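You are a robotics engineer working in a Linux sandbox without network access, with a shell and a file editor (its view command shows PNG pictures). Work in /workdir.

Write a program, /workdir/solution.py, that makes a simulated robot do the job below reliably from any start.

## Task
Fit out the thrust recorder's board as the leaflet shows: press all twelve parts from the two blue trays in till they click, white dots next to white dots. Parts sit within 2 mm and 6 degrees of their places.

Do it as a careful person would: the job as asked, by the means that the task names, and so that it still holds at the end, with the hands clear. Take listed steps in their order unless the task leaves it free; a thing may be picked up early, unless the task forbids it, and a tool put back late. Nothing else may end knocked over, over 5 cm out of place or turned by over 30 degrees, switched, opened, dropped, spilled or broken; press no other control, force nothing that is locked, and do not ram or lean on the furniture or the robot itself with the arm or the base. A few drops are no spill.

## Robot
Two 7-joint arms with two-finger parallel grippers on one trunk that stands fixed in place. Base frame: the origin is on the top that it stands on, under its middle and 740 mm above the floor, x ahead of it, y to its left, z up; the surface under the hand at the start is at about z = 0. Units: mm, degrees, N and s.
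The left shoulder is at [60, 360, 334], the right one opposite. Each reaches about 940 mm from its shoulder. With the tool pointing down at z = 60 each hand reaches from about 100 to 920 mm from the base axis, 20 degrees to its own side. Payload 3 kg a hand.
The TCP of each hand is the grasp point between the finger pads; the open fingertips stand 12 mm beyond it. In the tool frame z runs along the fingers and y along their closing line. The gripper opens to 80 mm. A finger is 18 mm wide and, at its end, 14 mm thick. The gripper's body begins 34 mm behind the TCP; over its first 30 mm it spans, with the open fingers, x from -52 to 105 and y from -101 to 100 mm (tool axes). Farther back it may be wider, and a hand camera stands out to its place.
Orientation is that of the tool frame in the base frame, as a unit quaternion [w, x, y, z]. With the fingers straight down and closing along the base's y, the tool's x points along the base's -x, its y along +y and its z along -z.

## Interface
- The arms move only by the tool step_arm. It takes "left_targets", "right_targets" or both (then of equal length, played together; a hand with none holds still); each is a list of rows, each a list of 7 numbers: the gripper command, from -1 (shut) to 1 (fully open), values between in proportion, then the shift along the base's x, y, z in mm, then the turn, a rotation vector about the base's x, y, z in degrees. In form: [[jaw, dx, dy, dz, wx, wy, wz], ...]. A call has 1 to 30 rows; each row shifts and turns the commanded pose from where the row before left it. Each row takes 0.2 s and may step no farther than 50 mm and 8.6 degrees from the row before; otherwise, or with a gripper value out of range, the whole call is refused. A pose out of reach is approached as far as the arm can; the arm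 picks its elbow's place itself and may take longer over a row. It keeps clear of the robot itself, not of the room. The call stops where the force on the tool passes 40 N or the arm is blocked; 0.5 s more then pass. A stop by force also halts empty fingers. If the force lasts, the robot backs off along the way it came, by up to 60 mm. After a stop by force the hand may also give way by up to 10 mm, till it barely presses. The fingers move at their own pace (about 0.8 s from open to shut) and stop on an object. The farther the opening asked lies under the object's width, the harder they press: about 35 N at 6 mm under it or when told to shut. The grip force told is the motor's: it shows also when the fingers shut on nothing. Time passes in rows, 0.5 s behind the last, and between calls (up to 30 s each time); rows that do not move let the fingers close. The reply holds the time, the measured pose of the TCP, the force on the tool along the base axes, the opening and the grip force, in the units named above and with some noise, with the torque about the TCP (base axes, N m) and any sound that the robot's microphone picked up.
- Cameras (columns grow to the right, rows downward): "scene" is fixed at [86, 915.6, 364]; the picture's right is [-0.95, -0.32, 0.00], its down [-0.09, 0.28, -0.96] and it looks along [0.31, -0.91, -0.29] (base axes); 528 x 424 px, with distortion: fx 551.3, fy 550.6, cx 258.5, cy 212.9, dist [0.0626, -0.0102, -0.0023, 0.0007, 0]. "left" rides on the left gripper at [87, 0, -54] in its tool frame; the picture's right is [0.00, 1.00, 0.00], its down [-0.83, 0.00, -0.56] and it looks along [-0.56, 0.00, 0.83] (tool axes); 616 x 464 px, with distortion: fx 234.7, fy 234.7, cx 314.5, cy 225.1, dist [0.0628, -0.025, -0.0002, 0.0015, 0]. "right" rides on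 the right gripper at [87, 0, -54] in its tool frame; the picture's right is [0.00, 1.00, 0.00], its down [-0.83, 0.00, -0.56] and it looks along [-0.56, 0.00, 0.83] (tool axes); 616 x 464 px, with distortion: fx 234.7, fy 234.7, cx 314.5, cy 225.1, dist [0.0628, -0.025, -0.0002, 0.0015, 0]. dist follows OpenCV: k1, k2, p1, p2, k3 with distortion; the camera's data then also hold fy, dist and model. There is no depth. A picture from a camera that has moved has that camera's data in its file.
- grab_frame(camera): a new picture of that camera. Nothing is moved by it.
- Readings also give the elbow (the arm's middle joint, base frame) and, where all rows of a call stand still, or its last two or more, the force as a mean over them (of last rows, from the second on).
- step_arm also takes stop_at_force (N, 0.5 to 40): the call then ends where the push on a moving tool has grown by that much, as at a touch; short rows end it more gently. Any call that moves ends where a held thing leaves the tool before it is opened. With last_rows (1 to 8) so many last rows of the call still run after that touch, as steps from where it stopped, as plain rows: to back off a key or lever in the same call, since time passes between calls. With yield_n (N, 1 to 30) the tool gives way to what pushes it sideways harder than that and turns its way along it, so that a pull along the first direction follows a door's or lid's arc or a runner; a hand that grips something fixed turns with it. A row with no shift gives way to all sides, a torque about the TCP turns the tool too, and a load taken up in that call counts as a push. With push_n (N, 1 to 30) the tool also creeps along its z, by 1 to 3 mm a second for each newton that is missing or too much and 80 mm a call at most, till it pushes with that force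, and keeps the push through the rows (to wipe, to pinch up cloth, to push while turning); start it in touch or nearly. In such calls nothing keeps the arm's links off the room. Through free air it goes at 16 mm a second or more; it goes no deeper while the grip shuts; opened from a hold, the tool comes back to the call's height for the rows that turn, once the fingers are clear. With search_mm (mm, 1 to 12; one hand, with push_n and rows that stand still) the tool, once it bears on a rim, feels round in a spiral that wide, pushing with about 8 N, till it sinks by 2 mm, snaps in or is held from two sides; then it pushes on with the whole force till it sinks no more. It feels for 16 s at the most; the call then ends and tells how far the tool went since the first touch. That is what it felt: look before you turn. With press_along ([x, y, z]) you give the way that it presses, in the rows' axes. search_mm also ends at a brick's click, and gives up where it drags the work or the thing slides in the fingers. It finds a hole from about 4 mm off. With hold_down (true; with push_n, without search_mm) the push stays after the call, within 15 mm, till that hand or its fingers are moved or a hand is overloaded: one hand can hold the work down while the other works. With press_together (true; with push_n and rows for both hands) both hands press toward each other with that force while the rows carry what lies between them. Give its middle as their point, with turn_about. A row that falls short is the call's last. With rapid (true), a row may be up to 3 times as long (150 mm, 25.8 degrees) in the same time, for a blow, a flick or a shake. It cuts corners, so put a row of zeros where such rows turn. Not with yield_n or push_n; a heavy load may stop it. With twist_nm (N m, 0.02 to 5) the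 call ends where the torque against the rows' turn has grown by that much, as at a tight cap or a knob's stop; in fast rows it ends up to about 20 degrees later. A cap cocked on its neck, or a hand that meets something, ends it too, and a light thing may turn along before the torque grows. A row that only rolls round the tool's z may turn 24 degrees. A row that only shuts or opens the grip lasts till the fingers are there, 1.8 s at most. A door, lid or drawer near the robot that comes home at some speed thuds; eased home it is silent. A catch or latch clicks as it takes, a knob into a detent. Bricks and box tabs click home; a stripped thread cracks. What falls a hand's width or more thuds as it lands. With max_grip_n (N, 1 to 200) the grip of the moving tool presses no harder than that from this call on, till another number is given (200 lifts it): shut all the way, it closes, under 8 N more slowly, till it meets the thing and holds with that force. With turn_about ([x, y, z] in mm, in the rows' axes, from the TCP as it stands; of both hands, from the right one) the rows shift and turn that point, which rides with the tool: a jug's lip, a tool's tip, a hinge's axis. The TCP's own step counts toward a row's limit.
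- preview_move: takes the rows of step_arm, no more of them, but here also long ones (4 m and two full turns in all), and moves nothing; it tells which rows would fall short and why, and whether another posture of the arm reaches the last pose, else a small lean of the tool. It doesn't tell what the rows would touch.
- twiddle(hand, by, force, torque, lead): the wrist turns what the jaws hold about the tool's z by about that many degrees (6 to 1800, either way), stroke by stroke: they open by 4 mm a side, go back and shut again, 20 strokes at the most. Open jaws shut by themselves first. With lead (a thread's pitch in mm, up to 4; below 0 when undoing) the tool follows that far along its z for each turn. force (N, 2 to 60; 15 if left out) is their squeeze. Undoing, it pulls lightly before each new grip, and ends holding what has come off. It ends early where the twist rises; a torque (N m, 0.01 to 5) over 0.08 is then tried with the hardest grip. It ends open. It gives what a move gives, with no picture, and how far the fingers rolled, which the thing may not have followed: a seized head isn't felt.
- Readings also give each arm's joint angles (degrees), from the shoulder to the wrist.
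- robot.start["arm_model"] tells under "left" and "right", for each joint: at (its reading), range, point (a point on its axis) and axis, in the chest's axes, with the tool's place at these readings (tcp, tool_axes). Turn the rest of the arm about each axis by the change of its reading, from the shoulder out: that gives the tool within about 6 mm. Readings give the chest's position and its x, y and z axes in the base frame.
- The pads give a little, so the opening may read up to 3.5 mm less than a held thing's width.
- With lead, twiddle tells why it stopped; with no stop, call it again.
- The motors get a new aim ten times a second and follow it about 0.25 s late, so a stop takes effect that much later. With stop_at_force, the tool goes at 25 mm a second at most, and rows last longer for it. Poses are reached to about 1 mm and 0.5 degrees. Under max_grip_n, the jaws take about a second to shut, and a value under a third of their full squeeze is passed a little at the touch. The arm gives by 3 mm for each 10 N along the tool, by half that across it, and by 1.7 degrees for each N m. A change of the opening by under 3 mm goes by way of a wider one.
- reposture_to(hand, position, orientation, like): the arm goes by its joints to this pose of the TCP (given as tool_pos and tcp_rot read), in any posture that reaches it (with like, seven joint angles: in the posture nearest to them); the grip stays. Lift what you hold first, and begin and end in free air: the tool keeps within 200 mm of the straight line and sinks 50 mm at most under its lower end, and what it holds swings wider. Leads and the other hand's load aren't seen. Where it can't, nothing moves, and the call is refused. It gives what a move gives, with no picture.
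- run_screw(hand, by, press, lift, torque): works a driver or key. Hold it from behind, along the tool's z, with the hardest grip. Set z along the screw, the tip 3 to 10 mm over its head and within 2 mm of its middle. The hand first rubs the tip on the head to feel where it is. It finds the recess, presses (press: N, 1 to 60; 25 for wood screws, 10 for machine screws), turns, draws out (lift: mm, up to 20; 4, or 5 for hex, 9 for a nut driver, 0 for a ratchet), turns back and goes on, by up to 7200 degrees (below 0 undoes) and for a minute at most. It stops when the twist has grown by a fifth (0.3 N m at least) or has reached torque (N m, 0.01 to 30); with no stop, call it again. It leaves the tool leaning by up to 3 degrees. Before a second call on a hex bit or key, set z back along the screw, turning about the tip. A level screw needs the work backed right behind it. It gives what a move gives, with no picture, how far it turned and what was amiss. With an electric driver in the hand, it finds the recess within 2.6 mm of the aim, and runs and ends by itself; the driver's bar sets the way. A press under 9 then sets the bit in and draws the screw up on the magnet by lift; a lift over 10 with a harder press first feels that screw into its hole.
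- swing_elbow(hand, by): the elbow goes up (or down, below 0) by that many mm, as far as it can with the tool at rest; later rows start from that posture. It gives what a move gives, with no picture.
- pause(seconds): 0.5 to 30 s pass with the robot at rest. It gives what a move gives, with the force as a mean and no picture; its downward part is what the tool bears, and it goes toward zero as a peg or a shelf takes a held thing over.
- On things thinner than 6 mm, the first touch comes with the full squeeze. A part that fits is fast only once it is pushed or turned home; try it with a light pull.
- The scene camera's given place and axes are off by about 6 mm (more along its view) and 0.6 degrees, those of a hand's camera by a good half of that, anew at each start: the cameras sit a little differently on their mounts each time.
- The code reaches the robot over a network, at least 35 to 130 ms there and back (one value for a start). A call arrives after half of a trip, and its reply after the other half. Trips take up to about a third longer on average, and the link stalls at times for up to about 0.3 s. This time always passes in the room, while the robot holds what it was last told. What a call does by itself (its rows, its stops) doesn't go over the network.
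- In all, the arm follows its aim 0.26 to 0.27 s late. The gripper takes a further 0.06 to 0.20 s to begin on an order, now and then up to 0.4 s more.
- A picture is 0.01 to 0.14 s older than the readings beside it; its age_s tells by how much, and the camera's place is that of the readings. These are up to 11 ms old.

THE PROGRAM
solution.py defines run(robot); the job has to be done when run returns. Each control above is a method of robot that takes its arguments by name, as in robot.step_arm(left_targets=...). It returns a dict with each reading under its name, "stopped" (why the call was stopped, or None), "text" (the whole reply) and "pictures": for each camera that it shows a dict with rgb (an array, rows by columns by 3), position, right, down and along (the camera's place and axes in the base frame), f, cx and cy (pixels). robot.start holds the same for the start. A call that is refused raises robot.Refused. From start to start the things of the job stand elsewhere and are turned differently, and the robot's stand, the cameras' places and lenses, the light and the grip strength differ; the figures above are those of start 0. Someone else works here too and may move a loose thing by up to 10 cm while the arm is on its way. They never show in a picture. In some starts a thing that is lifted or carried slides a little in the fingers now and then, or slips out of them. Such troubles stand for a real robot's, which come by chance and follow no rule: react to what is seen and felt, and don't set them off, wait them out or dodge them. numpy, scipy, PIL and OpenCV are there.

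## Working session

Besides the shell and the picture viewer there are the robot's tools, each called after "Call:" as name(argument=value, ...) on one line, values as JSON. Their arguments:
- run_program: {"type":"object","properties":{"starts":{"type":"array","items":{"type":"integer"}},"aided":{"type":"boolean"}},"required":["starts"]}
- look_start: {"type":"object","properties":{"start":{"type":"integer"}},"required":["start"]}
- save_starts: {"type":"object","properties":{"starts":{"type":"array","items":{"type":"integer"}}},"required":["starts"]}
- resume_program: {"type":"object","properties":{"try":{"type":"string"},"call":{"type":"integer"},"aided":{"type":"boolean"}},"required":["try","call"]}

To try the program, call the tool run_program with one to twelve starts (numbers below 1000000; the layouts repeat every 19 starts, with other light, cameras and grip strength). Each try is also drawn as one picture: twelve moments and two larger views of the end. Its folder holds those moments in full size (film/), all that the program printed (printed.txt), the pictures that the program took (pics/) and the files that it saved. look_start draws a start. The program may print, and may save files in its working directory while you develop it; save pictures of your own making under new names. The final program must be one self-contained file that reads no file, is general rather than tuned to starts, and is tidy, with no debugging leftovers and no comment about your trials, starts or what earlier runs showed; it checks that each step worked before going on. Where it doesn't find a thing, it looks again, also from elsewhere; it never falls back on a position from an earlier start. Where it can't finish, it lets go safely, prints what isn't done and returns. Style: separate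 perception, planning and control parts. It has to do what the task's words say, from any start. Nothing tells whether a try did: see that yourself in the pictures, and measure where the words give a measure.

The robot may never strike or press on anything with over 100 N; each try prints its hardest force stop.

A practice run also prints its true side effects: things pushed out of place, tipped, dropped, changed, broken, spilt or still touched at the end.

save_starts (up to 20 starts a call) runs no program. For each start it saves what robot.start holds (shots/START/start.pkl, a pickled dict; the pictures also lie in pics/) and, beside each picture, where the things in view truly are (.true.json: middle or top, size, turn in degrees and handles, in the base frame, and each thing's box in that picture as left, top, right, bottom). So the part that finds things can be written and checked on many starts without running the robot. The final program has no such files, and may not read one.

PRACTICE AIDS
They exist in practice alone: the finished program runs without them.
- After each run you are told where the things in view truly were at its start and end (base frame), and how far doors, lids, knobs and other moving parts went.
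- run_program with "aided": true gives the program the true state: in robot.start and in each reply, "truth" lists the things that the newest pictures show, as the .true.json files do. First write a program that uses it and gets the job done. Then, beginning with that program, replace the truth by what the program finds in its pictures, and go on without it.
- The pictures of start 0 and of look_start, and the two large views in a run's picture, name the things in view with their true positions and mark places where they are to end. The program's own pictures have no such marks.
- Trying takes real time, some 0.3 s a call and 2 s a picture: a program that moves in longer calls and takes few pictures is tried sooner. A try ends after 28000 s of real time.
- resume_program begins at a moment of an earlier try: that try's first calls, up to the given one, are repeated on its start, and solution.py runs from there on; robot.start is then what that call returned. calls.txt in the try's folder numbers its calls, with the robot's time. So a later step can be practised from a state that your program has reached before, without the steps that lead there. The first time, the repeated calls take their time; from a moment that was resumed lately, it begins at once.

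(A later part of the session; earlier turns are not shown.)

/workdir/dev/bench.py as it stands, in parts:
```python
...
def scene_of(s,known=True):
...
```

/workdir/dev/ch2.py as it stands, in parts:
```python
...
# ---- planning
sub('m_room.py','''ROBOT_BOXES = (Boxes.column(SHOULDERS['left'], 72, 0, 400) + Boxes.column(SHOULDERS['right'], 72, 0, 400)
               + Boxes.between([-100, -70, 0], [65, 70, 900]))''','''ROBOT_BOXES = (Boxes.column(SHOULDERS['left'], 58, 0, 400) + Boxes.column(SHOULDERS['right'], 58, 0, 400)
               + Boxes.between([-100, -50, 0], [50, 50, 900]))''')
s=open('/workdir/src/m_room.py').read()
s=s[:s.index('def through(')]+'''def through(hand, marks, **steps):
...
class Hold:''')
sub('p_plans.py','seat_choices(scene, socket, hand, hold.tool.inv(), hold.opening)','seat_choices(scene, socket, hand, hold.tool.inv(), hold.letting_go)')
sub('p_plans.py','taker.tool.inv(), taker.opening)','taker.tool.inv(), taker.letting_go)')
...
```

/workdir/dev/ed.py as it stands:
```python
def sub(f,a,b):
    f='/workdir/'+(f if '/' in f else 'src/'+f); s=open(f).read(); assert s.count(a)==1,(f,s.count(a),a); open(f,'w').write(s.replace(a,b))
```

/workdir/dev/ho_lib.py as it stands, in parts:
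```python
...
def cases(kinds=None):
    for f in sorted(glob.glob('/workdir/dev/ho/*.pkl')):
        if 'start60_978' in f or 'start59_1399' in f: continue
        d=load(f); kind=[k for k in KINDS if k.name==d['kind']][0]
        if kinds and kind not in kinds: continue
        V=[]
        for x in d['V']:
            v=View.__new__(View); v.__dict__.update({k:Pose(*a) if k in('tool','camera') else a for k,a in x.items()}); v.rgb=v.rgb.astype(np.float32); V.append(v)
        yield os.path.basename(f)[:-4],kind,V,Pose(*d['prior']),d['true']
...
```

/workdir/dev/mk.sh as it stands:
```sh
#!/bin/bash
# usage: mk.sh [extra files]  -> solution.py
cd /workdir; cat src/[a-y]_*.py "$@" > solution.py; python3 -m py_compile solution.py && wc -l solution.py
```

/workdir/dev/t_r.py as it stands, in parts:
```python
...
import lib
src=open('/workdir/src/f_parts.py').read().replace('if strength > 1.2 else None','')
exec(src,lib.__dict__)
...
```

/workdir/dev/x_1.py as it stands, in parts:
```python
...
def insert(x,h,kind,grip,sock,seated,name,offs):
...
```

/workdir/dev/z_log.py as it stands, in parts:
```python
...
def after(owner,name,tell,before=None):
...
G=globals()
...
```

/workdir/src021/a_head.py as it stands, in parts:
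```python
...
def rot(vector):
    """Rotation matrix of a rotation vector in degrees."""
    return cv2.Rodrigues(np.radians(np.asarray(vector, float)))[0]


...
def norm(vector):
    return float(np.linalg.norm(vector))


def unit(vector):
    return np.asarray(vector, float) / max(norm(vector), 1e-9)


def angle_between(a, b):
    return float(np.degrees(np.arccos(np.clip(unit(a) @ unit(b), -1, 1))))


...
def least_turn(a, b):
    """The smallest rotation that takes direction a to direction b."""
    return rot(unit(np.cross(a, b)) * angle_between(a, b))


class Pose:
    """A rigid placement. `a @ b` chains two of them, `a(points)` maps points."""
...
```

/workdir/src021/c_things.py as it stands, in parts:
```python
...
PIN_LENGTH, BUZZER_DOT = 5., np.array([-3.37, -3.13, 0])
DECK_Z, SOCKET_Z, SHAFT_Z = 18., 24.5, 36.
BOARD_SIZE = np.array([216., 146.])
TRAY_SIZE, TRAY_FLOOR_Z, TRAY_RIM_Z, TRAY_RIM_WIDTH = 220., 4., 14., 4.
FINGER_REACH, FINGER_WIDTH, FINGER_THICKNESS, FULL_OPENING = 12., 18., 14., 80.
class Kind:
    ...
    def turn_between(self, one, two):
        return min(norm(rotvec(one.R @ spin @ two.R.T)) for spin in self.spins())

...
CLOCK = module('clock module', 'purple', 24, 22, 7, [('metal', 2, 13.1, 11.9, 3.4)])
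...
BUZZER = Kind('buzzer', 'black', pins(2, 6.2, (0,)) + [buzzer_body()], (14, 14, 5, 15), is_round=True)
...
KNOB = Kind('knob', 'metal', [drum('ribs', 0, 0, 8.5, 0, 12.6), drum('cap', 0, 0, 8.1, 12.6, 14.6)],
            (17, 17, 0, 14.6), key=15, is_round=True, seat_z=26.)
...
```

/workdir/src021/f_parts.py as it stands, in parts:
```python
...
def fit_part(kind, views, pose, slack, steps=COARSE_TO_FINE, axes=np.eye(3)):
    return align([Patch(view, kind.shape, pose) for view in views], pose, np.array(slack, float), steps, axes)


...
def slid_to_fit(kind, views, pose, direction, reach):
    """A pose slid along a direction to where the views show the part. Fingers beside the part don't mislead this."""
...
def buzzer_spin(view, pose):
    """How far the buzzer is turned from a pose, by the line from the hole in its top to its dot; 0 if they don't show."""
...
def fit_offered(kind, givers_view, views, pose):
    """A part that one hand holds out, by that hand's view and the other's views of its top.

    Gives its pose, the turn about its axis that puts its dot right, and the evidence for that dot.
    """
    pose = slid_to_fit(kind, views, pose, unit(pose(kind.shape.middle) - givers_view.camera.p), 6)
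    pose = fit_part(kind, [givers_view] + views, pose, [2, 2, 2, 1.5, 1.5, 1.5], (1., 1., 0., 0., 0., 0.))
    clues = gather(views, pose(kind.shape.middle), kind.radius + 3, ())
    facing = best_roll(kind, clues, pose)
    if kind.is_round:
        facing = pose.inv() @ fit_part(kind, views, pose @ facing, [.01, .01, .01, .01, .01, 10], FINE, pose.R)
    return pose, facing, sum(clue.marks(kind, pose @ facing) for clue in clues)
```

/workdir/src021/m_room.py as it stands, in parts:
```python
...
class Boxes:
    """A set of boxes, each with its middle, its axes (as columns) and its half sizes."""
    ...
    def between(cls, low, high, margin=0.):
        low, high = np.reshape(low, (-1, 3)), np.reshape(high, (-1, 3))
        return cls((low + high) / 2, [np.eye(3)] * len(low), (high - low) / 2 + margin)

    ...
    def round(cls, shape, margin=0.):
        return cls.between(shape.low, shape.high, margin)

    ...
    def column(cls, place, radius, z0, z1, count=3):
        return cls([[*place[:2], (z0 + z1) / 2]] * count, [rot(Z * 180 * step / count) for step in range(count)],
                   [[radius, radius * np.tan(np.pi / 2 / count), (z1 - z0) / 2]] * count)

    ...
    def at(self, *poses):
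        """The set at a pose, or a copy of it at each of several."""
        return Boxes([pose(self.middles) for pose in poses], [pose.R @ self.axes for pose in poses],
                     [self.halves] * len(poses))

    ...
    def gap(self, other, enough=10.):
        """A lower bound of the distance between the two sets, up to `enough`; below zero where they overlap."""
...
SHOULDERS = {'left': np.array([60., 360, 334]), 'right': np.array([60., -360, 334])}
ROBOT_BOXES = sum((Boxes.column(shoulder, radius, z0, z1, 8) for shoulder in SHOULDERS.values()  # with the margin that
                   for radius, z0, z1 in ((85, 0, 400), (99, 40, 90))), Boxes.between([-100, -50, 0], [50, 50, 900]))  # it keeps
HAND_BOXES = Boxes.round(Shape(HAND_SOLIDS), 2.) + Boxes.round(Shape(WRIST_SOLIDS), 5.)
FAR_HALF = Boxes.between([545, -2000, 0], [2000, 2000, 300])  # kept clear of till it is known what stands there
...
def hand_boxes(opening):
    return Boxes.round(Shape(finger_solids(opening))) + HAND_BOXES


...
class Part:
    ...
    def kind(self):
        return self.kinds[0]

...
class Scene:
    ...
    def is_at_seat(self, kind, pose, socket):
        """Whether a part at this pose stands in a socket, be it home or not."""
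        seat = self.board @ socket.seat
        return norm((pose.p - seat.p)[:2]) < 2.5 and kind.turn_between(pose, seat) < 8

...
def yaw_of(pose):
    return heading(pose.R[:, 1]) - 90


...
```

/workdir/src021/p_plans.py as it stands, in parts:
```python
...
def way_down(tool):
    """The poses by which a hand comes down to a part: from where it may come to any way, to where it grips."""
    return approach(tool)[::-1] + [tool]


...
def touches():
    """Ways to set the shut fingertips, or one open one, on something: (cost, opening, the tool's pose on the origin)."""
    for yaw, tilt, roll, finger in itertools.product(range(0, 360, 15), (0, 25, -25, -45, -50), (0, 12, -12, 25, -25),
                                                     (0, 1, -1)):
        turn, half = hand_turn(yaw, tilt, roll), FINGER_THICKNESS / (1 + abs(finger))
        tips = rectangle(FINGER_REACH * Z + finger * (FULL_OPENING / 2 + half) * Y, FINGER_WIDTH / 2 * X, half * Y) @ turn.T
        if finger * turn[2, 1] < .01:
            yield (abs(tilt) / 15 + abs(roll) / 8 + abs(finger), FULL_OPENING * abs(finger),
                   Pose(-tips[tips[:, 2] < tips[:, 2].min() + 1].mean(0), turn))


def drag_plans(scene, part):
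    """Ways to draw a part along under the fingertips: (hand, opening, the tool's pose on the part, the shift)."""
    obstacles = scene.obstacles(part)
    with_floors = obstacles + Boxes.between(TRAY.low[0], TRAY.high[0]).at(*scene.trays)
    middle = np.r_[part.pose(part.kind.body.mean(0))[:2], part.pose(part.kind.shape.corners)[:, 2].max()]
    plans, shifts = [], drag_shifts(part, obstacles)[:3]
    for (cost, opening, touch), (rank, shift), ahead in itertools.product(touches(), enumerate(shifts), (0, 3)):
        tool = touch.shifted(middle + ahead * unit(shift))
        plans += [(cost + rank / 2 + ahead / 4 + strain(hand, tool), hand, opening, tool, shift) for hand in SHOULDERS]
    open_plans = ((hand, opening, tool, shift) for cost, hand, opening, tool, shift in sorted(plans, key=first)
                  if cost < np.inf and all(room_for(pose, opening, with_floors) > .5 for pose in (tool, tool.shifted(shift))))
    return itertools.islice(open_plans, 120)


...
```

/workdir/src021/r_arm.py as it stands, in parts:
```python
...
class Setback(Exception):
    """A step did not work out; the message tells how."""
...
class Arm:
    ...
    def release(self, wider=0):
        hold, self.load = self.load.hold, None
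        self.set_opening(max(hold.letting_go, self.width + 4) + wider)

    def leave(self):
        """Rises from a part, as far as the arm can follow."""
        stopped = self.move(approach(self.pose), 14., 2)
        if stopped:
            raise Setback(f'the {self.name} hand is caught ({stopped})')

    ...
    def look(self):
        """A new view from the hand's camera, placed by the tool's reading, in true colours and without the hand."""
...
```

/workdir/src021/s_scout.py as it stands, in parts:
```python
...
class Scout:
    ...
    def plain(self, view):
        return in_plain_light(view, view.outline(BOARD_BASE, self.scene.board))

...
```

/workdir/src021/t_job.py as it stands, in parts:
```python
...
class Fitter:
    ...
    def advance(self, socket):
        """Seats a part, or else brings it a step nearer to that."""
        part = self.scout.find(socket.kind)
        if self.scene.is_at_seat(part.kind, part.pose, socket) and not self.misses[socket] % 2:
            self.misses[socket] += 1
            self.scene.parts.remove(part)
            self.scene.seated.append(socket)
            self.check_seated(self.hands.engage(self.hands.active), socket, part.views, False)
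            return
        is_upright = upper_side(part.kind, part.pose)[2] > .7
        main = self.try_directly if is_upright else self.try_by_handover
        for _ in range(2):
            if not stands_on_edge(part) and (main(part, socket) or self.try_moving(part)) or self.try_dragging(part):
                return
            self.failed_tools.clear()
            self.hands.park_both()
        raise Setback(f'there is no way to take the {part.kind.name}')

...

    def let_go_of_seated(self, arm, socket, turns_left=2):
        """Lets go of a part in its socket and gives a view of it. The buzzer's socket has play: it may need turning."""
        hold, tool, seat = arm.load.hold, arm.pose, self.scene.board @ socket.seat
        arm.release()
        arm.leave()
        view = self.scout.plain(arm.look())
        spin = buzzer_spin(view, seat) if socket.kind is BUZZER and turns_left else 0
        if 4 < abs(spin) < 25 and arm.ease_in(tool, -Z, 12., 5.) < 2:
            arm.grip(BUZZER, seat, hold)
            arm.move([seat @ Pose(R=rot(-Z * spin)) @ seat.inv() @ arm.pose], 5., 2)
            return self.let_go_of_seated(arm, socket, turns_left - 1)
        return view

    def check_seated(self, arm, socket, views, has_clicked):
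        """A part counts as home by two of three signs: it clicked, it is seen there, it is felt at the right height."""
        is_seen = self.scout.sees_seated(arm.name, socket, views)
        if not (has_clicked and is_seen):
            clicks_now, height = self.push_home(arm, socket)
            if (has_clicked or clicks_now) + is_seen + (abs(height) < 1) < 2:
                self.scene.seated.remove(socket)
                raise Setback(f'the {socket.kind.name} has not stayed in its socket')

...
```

```bash
cd /workdir; cut -c1-110 runs/022_start104/probe.txt | awk '{printf "%s | ", $0; if (NR%2==0) print ""}'
```

```text
right -60 -56 12 -1 model 2.4 true 8 0 0 | right -45 -62 -12 1 model 2.2 true 4 0 0 | 
right -30 -56 25 -1 model 1.8 true 3 0 0 | right -30 -56 12 -1 model 1.8 true 4 1 1 | 
right -30 -56 -12 1 model 1.8 true 5 1 1 | right -45 -56 12 -1 model 1.8 true 9 0 0 | 
right 0 -56 -12 1 model 1.8 true 8 0 0 | right -15 -56 25 -1 model 1.3 true 1 -1 -1 | 
right -45 -56 0 1 model 0.5 true 0 -1 -1 | right -45 -56 -12 1 model 0.5 true 0 -1 -1 | 
right -45 -56 25 -1 model 0.5 true 1 -1 -1 | right 0 -50 -12 1 model 0.5 true 5 -1 -1 | 
right -60 -50 12 -1 model 0.1 true 4 0 -1 | right 15 -56 -12 1 model -0.5 true 7 1 1 | 
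right -45 -50 0 -1 model -1.0 true 6 -2 -2 | right 0 -50 0 1 model -1.1 true 4 -3 -3 | 
right -60 -50 0 -1 model -1.2 true 5 -3 -3 | right -60 -45 0 -1 model -2.1 true 4 -3 -4 | 
right 0 -45 0 1 model -2.2 true 3 -3 -4 | right -15 -56 12 -1 model -2.5 true -1 -2 -2 | 
right -75 -50 12 -1 model -2.5 true 5 1 0 | right -60 -35 0 -1 model -2.7 true 2 -3 -6 | 
right 0 -35 0 1 model -4.0 true 1 -4 -6 | right -75 -56 0 0 model -4.1 true -4 -7 -7 | 
right -45 -45 0 -1 model -4.2 true -1 -3 -4 | right -15 -50 -12 1 model -5.0 true -3 -3 -2 | 
right 15 -50 0 1 model -5.1 true 3 -3 -3 | right 0 -45 -12 1 model -5.1 true -3 -3 -2 | 
right -60 -56 25 -1 model -5.3 true -3 -3 -1 | right -60 -56 -12 0 model -5.4 true -8 -9 -9 | 
right 15 -50 -12 1 model -5.8 true 5 0 0 | right -45 -50 12 -1 model -6.4 true -3 -3 -1 | 
right -60 -50 -12 0 model -6.9 true -8 -10 -10 | right -75 -45 12 -1 model -7.2 true 0 0 0 | 
right -60 -45 12 -1 model -7.3 true -3 -3 -2 | right -75 -56 25 -1 model -7.4 true -4 -4 -1 | 
right 165 25 0 -1 model -7.4 true -3 -4 -7 | right 0 -50 12 0 model -7.8 true -8 -10 -10 | 
right 165 25 12 -1 model -7.9 true -10 -10 -10 | right 15 -56 -25 1 model -8.4 true -4 -4 -2 | 
right 165 25 25 -1 model -8.7 true -15 -15 -15 | right 135 25 -25 1 model -8.8 true -15 -15 -15 | 
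right 135 25 -12 1 model -8.9 true -10 -10 -10 | right 15 -45 0 1 model -9.6 true 1 -4 -4 | 
right -60 -56 -12 1 model -9.8 true -11 -10 -10 | right -60 -50 -25 1 model -10.1 true -15 -15 -15 | 
right 135 25 0 1 model -10.2 true -4 -4 -7 | right -75 -56 -12 0 model -10.3 true -12 -13 -13 | 
right 15 -45 -12 1 model -10.4 true 0 0 -1 | right 150 25 -25 1 model -10.4 true -15 -15 -15 | 
right -30 -50 -12 1 model -10.5 true -8 -8 -1 | right -30 -50 12 -1 model -10.6 true -8 -8 -1 | 
right -15 -50 12 0 model -10.8 true -9 -8 -6 | right 150 25 25 -1 model -11.0 true -15 -15 -15 | 
right 150 25 12 -1 model -11.0 true -15 -15 -15 | right -180 25 -25 0 model -11.3 true -16(joint 7 at its end (1 ) -16(joint 7 at its end (1 ) -16(joint 7 at it | 
right 120 25 25 0 model -11.4 true -15 -15 -15 | right -60 -56 0 1 model -11.4 true -15 -13 -11 | 
right 150 25 -12 1 model -11.7 true -15 -15 -15 | right -75 -50 -12 0 model -11.7 true -12 -15 -15 | 
right 15 -50 12 0 model -11.8 true -12 -15 -15 | right -30 -50 -25 1 model -11.9 true -9 -9 -1 | 
right -30 -50 25 -1 model -11.9 true -9 -9 -1 | right -75 -50 0 0 model -12.0 true -12 -12 -12 | 
right 0 -35 -12 1 model -12.0 true -15 -15 -15 | right 120 25 0 1 model -12.0 true -6 -6 -7 | 
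right 120 25 -25 1 model -12.0 true -16 -16 -16 | right -60 -25 0 -1 model -12.0 true -9 -9 -9(the arm would meet the) | 
right 120 25 -12 1 model -12.0 true -7 -7 -7 | right -15 -50 25 -1 model -12.2 true -11 -7 -3 | 
right 0 -56 12 -1 model -12.5 true -11 -11 -11 | right 135 25 25 -1 model -12.6 true -15 -15 -15 | 
right -75 -45 -12 0 model -12.8 true -12 -15 -15 | right -45 -50 -25 1 model -12.8 true -11 -7 -2 | 
right -180 25 0 -1 model -13.4 true -16 -16 -16 | right -180 25 12 -1 model -13.4 true -16(joint 7 at its end (1 ) -16(joint 7 at its end (1 ) -16(joint 7 at it | 
right 0 -25 0 1 model -13.4 true -7 -7 -7 | right -180 25 25 -1 model -13.4 true -15 -15 -15 | 
right -45 -50 25 -1 model -13.5 true -11 -11 -2 | right -45 -50 -12 1 model -13.5 true -15 -14 -3 | 
right -45 -50 0 1 model -13.5 true -15 -15 -13 | right 135 25 12 -1 model -13.5 true -15 -15 -15 | 
right 135 15 -12 1 model -13.6 true -15 -15 -15 | right 0 -25 25 0 model -13.9 true -15 -15 -15 | 
left -60 -56 12 -1 model 2.4 true 7 -1 -1 | left -45 -62 -12 1 model 2.2 true 3 0 0 | 
left -30 -56 25 -1 model 1.8 true 1 0 0 | left -30 -56 12 -1 model 1.8 true 4 0 0 | 
left -30 -56 -12 1 model 1.8 true 4 0 0 | left -45 -56 12 -1 model 1.8 true 7 -1 -1 | 
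left 0 -56 -12 1 model 1.8 true 7 0 0 | left -15 -56 25 -1 model 1.3 true 0 -2 -2 | 
left -45 -56 0 1 model 0.5 true -1 -2 -2 | left -45 -56 -12 1 model 0.5 true -1 -2 -2 | 
left -45 -56 25 -1 model 0.5 true 0 -2 -2 | left 0 -50 -12 1 model 0.5 true 4 -1 -1 | 
left -60 -50 12 -1 model 0.1 true 4 -2 -2 | left 15 -56 -12 1 model -0.5 true 6 1 1 | 
left -45 -50 0 -1 model -1.0 true 5 -3 -3 | left 0 -50 0 1 model -1.1 true 4 -4 -4 | 
left -60 -50 0 -1 model -1.2 true 3 -4 -4 | left -60 -45 0 -1 model -2.1 true 3 -4 -5 | 
left 0 -45 0 1 model -2.2 true 3 -4 -5 | left -15 -56 12 -1 model -2.5 true -2 -2 -2 | 
left -75 -50 12 -1 model -2.5 true 5 0 0 | left -75 -56 0 0 model -4.1 true -4 -6 -6 | 
left -45 -45 0 -1 model -4.2 true -2 -4 -4 | left -15 -50 -12 1 model -5.0 true -3 -3 -3 | 
left 15 -50 0 1 model -5.1 true 3 -3 -3 | left 0 -45 -12 1 model -5.1 true -3 -3 -2 | 
left -60 -56 25 -1 model -5.3 true -3 -3 -2 | left -60 -56 -12 0 model -5.4 true -8 -9 -9 | 
left 15 -50 -12 1 model -5.8 true 4 0 0 | left -45 -50 12 -1 model -6.4 true -3 -3 -3 | 
left -60 -50 -12 0 model -6.9 true -8 -10 -10 | left -60 -45 12 -1 model -7.3 true -5 -4 -3 | 
left -75 -56 25 -1 model -7.4 true -5 -5 -3 | left 0 -50 12 0 model -7.8 true -9 -11 -11 | 
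left 15 -56 -25 1 model -8.4 true -4 -4 -1 | left 15 -45 0 1 model -9.6 true 0 -3 -4 | 
left -60 -56 -12 1 model -9.8 true -11 -9 -10 | left -60 -50 -25 1 model -10.1 true -15 -15 -15 | 
left -75 -56 -12 0 model -10.3 true -15 -15 -15 | left -30 -50 -12 1 model -10.5 true -8 -8 -2 | 
left -30 -50 12 -1 model -10.6 true -9 -9 -2 | left -15 -50 12 0 model -10.8 true -9 -9 -7 | 
left -60 -56 0 1 model -11.4 true -15 -13 -12 | left -75 -50 -12 0 model -11.7 true -15 -15 -15 | 
left 15 -50 12 0 model -11.8 true -15 -15 -15 | left -30 -50 -25 1 model -11.9 true -10 -10 -1 | 
left -30 -50 25 -1 model -11.9 true -10 -9 -2 | left -15 -50 25 -1 model -12.2 true -11 -7 -5 | 
left 0 -56 12 -1 model -12.5 true -11 -11 -11 | left -45 -50 -25 1 model -12.8 true -11 -7 -3 | 
left -45 -50 25 -1 model -13.5 true -13 -12 -3 | left -45 -50 -12 1 model -13.5 true -15 -14 -3 | 
left -45 -50 0 1 model -13.5 true -15 -15 -13 | 
```

```bash
cd /workdir; export OMP_NUM_THREADS=1; cat dev/ed.py; cat > /tmp/e.py <<'E'
import sys; sys.path.insert(0,'/workdir/dev')
from ed import sub
sub('f_parts.py','''    Gives its pose, the turn about its axis that puts its dot right, and the evidence for that dot.
    """
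    pose = slid_to_fit(kind, views, pose, unit(pose(kind.shape.middle) - givers_view.camera.p), 6)
    pose = fit_part(kind, [givers_view] + views, pose, [2, 2, 2, 1.5, 1.5, 1.5], (1., 1., 0., 0., 0., 0.))
''','''    Gives its pose, the turn about its axis that puts its dot right, and the evidence for that dot. The cameras face
    each other, so the edges tell little about its place along the line between them.
    """
    ray = unit(pose(kind.shape.middle) - givers_view.camera.p)
    pose = fit_part(kind, [givers_view] + views, slid_to_fit(kind, views, pose, ray, 6), [2, 2, .2, 1.5, 1.5, 1.5],
                    (1., 1., 0., 0., 0., 0.), least_turn(Z, ray))
''')
sub('t_job.py','''                self.scene.seated.append(socket)
                self.check_seated(arm, socket, [self.let_go_of_seated(arm, socket)], has_clicked)
                return
''','''                self.let_go_of_seated(arm, socket, has_clicked)
                return
''')
s=open('/workdir/src/t_job.py').read()
a=s.index('    def let_go_of_seated'); b=s.index('    def check_seated')
s=s[:a]+'''    def let_go_of_seated(self, arm, socket, has_clicked):
        """Lets go of a part in its socket and checks on it. The buzzer also goes in askew; then it must be taken anew."""
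        arm.release()
        arm.leave()
        view = self.scout.plain(arm.look())
        if socket.kind is BUZZER and abs(buzzer_spin(view, self.scene.board @ socket.seat)) > MOST_TURN:
            raise Setback('the buzzer has gone in askew')
        self.scene.seated.append(socket)
        self.check_seated(arm, socket, [view], has_clicked)

'''+s[b:]
open('/workdir/src/t_job.py','w').write(s)
sub('m_room.py','kind.turn_between(pose, seat) < 8','kind.turn_between(pose, seat) < MOST_TURN + 2 * (kind is KNOB)')
sub('c_things.py','DECK_Z, SOCKET_Z, SHAFT_Z = 18., 24.5, 36.\n','DECK_Z, SOCKET_Z, SHAFT_Z = 18., 24.5, 36.\nMOST_TURN = 6.  # of a part in its socket\n')
s=open('/workdir/src/m_room.py').read()
a=s.index('ROBOT_BOXES = '); b=s.index('HAND_BOXES = ')
s=s[:a]+'''# The trunk and the columns under the shoulders, with the margin that the robot keeps round them.
ROBOT_BOXES = sum((Boxes.column(shoulder, radius, z0, z1, 8) for shoulder in SHOULDERS.values()
                   for radius, z0, z1 in ((85, 0, 400), (102, 40, 90))), Boxes.between([-100, -50, 0], [50, 50, 900]))
'''+s[b:]
open('/workdir/src/m_room.py','w').write(s)
sub('p_plans.py','(0, 25, -25, -45, -50)','(0, 25, -25, -45, -56)')
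sub('p_plans.py','enumerate(shifts), (0, 3))','enumerate(shifts), (0, 3, 6))')
E
python3 /tmp/e.py; cd dev; (python3 bench.py 0 10 > /tmp/b0.txt &) ; python3 bench.py 10 19 > /tmp/b1.txt; sleep 20; cat /tmp/b0.txt /tmp/b1.txt
```

```text
def sub(f,a,b):
    f='/workdir/'+(f if '/' in f else 'src/'+f); s=open(f).read(); assert s.count(a)==1,(f,s.count(a),a); open(f,'w').write(s.replace(a,b))
0 CURRENT[481, -83] DRAG120 | CLOCK[255, 399] d1 c0.0 | BUZZER[492, 25] d12 c2.8 | DISPLAY[479, 103] MOVE4 c2.6
1 TORQUE[450, -302] MOVE29 c2.8 | FUSE[478, -59] d2 c3.8 | CURRENT[352, -407] MOVE20 c1.5 | CPU[278, 114] DRAG120 | BUZZER[462, 286] DRAG120
2 FUSE[365, -180] MOVE16 c2.7 | CPU[161, 285] MOVE1 c6.5
3 FUSE[268, -440] d2 c3.0
4 THRUST[268, 385] DRAG120
5 CURRENT[178, -341] DRAG120 | CLOCK[322, 5] MOVE26 c3.2
6 THRUST[422, 415] DRAG120 | FUSE:missing | CPU[342, 212] MOVE23 c2.8 | RELAY[389, -79] MOVE8 c6.0 | POWER[231, 351] MOVE7 c4.0
7 CURRENT[320, -225] MOVE10 c2.2 | CLOCK[278, 279] DRAG120 | RELAY[220, -456] MOVE8 c2.8 | MOTOR[235, -285] MOVE10 c2.0 | POWER[497, 227] MOVE16 c4.8
8 THRUST[380, 281] MOVE26 c0.0 | FUSE[220, -227] DRAG120 | BUZZER[245, 112] d12 c2.5 | MOTOR[180, -241] MOVE5 c5.5
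9 FUSE:missing | CLOCK[156, 301] DRAG68 | BUZZER:missing | MOTOR[337, -345] MOVE22 c4.0
10 TORQUE[387, -354] MOVE2 c6.5 | MOTOR[233, -230] MOVE16 c5.5
11 THRUST[243, 422] d1 c1.8 | TORQUE[60, -192] MOVE9 c0.0 | MOTOR[462, -171] MOVE15 c4.2
12 CURRENT[571, -309] MOVE2 c3.1 | BUZZER[487, 4] d8 c2.8 | POWER[282, 216] MOVE30 c4.0
13 CPU[338, 108] MOVE5 c6.8 | BUZZER:missing | MOTOR[207, -374] MOVE3 c7.3
14 BUZZER[198, 374] MOVE9 c2.7 | MOTOR[471, 130] MOVE6 c5.0 | POWER[471, 177] MOVE12 c1.5
15 BUZZER[248, 483] MOVE4 c4.3 | POWER[222, 245] MOVE9 c4.0
16 TORQUE[219, -250] MOVE8 c4.6 | CURRENT[223, -84] DRAG120 | CLOCK[392, 433] MOVE2 c7.0 | MOTOR[406, 33] MOVE12 c2.0
17 FUSE[442, -211] d2 c2.7 | CURRENT[225, -392] MOVE10 c6.0 | CPU[305, 287] MOVE2 c5.5 | BUZZER[263, 181] d12 c3.9 | MOTOR[324, -441] MOVE18 c4.0 | POWER[426, 72] DRAG120
18 BUZZER[125, 506] MOVE15 c4.7 | MOTOR[316, -114] MOVE21 c4.8 | POWER[244, 493] d2 c3.5
```

```bash
cd /workdir/dev; export OMP_NUM_THREADS=1; cat > t_9e.py <<'E'
from bench import *
sc,T=scene_of(9); part=[p for p in sc.parts if p.kind is CLOCK][0]
t=time.time()
for h,o,tool,sh in list(drag_plans(sc,part))[:12]: print(h,o,tool.p.round(),round(yaw_of(tool)),round(angle_between(-tool.R[:,2],Z)),sh.round(),round(min(hand_boxes(o).at(p).gap(ROBOT_BOXES) for p in way_down(tool)),1))
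print(time.time()-t)
E
python3 t_9e.py; (ONLY=CLOCK timeout 280 python3 mock.py 9 | tail -3 &); ONLY=CPU timeout 280 python3 mock.py 2 | tail -3; sleep 15
cat > z_askew.py <<'E'


# ---- one askew insertion of the buzzer, in some layouts ----
_seat_choices=seat_choices
def seat_choices(scene,socket,*a):
    err=0
    if socket.kind is BUZZER and not G.get('ASKEW'):
        b=[t for t in SPY.start['truth'] if 'carrier' in t['name']][0]
        err=12*(norm(np.subtract(b['centre'][:2],(338,-72)))<4)-12*(norm(np.subtract(b['centre'][:2],(313,88)))<4)
    return [(c,p@Pose(R=rot(Z*err))) for c,p in _seat_choices(scene,socket,*a)]
after(Fitter,'let_go_of_seated',None,lambda s,a,k,c:k.kind is BUZZER and G.update(ASKEW=1))
E
cd ..; dev/mk.sh dev/z_log.py dev/z_askew.py; rm -rf src023; cp -r src src023
```

```text
left 80.0 [196. 330.  38.] -45 57 [ 14. -24.   0.] 1.2
left 80.0 [187. 339.  38.] -30 57 [ 14. -24.   0.] 1.4
left 80.0 [203. 319.  38.] -60 57 [ 14. -24.   0.] 1.8
left 80.0 [196. 330.  27.] -45 45 [ 24. -14.   0.] 0.7
left 80.0 [203. 320.  27.] -60 45 [ 24. -14.   0.] 0.9
left 80.0 [163. 251.  27.] 0 45 [ 24. -14.   0.] 0.8
left 80.0 [162. 249.  38.] 0 57 [ 14. -24.   0.] 1.2
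left 80.0 [197. 331.  38.] -45 57 [ 20. -20.   0.] 1.6
left 80.0 [187. 340.  38.] -30 57 [ 20. -20.   0.] 1.7
left 80.0 [204. 320.  38.] -60 57 [ 20. -20.   0.] 2.2
right 80.0 [163. 251.  27.] 0 45 [ 24. -14.   0.] 0.8
left 80.0 [198. 328.  38.] -45 57 [ 14. -24.   0.] 3.3
8.510737657546997
2 t180 cpu11 step86 swing35 pv55 pvno0 no0 look30 wall99 awk5.5 | moved proc l t45 | all twelve parts are in
9 t239 cpu23 step116 swing50 pv72 pvno0 no0 look40 wall99 awk3.9 | drag cloc [169. 279.] l t57 | moved cloc l t45 | all twelve parts are in
2860 solution.py
```

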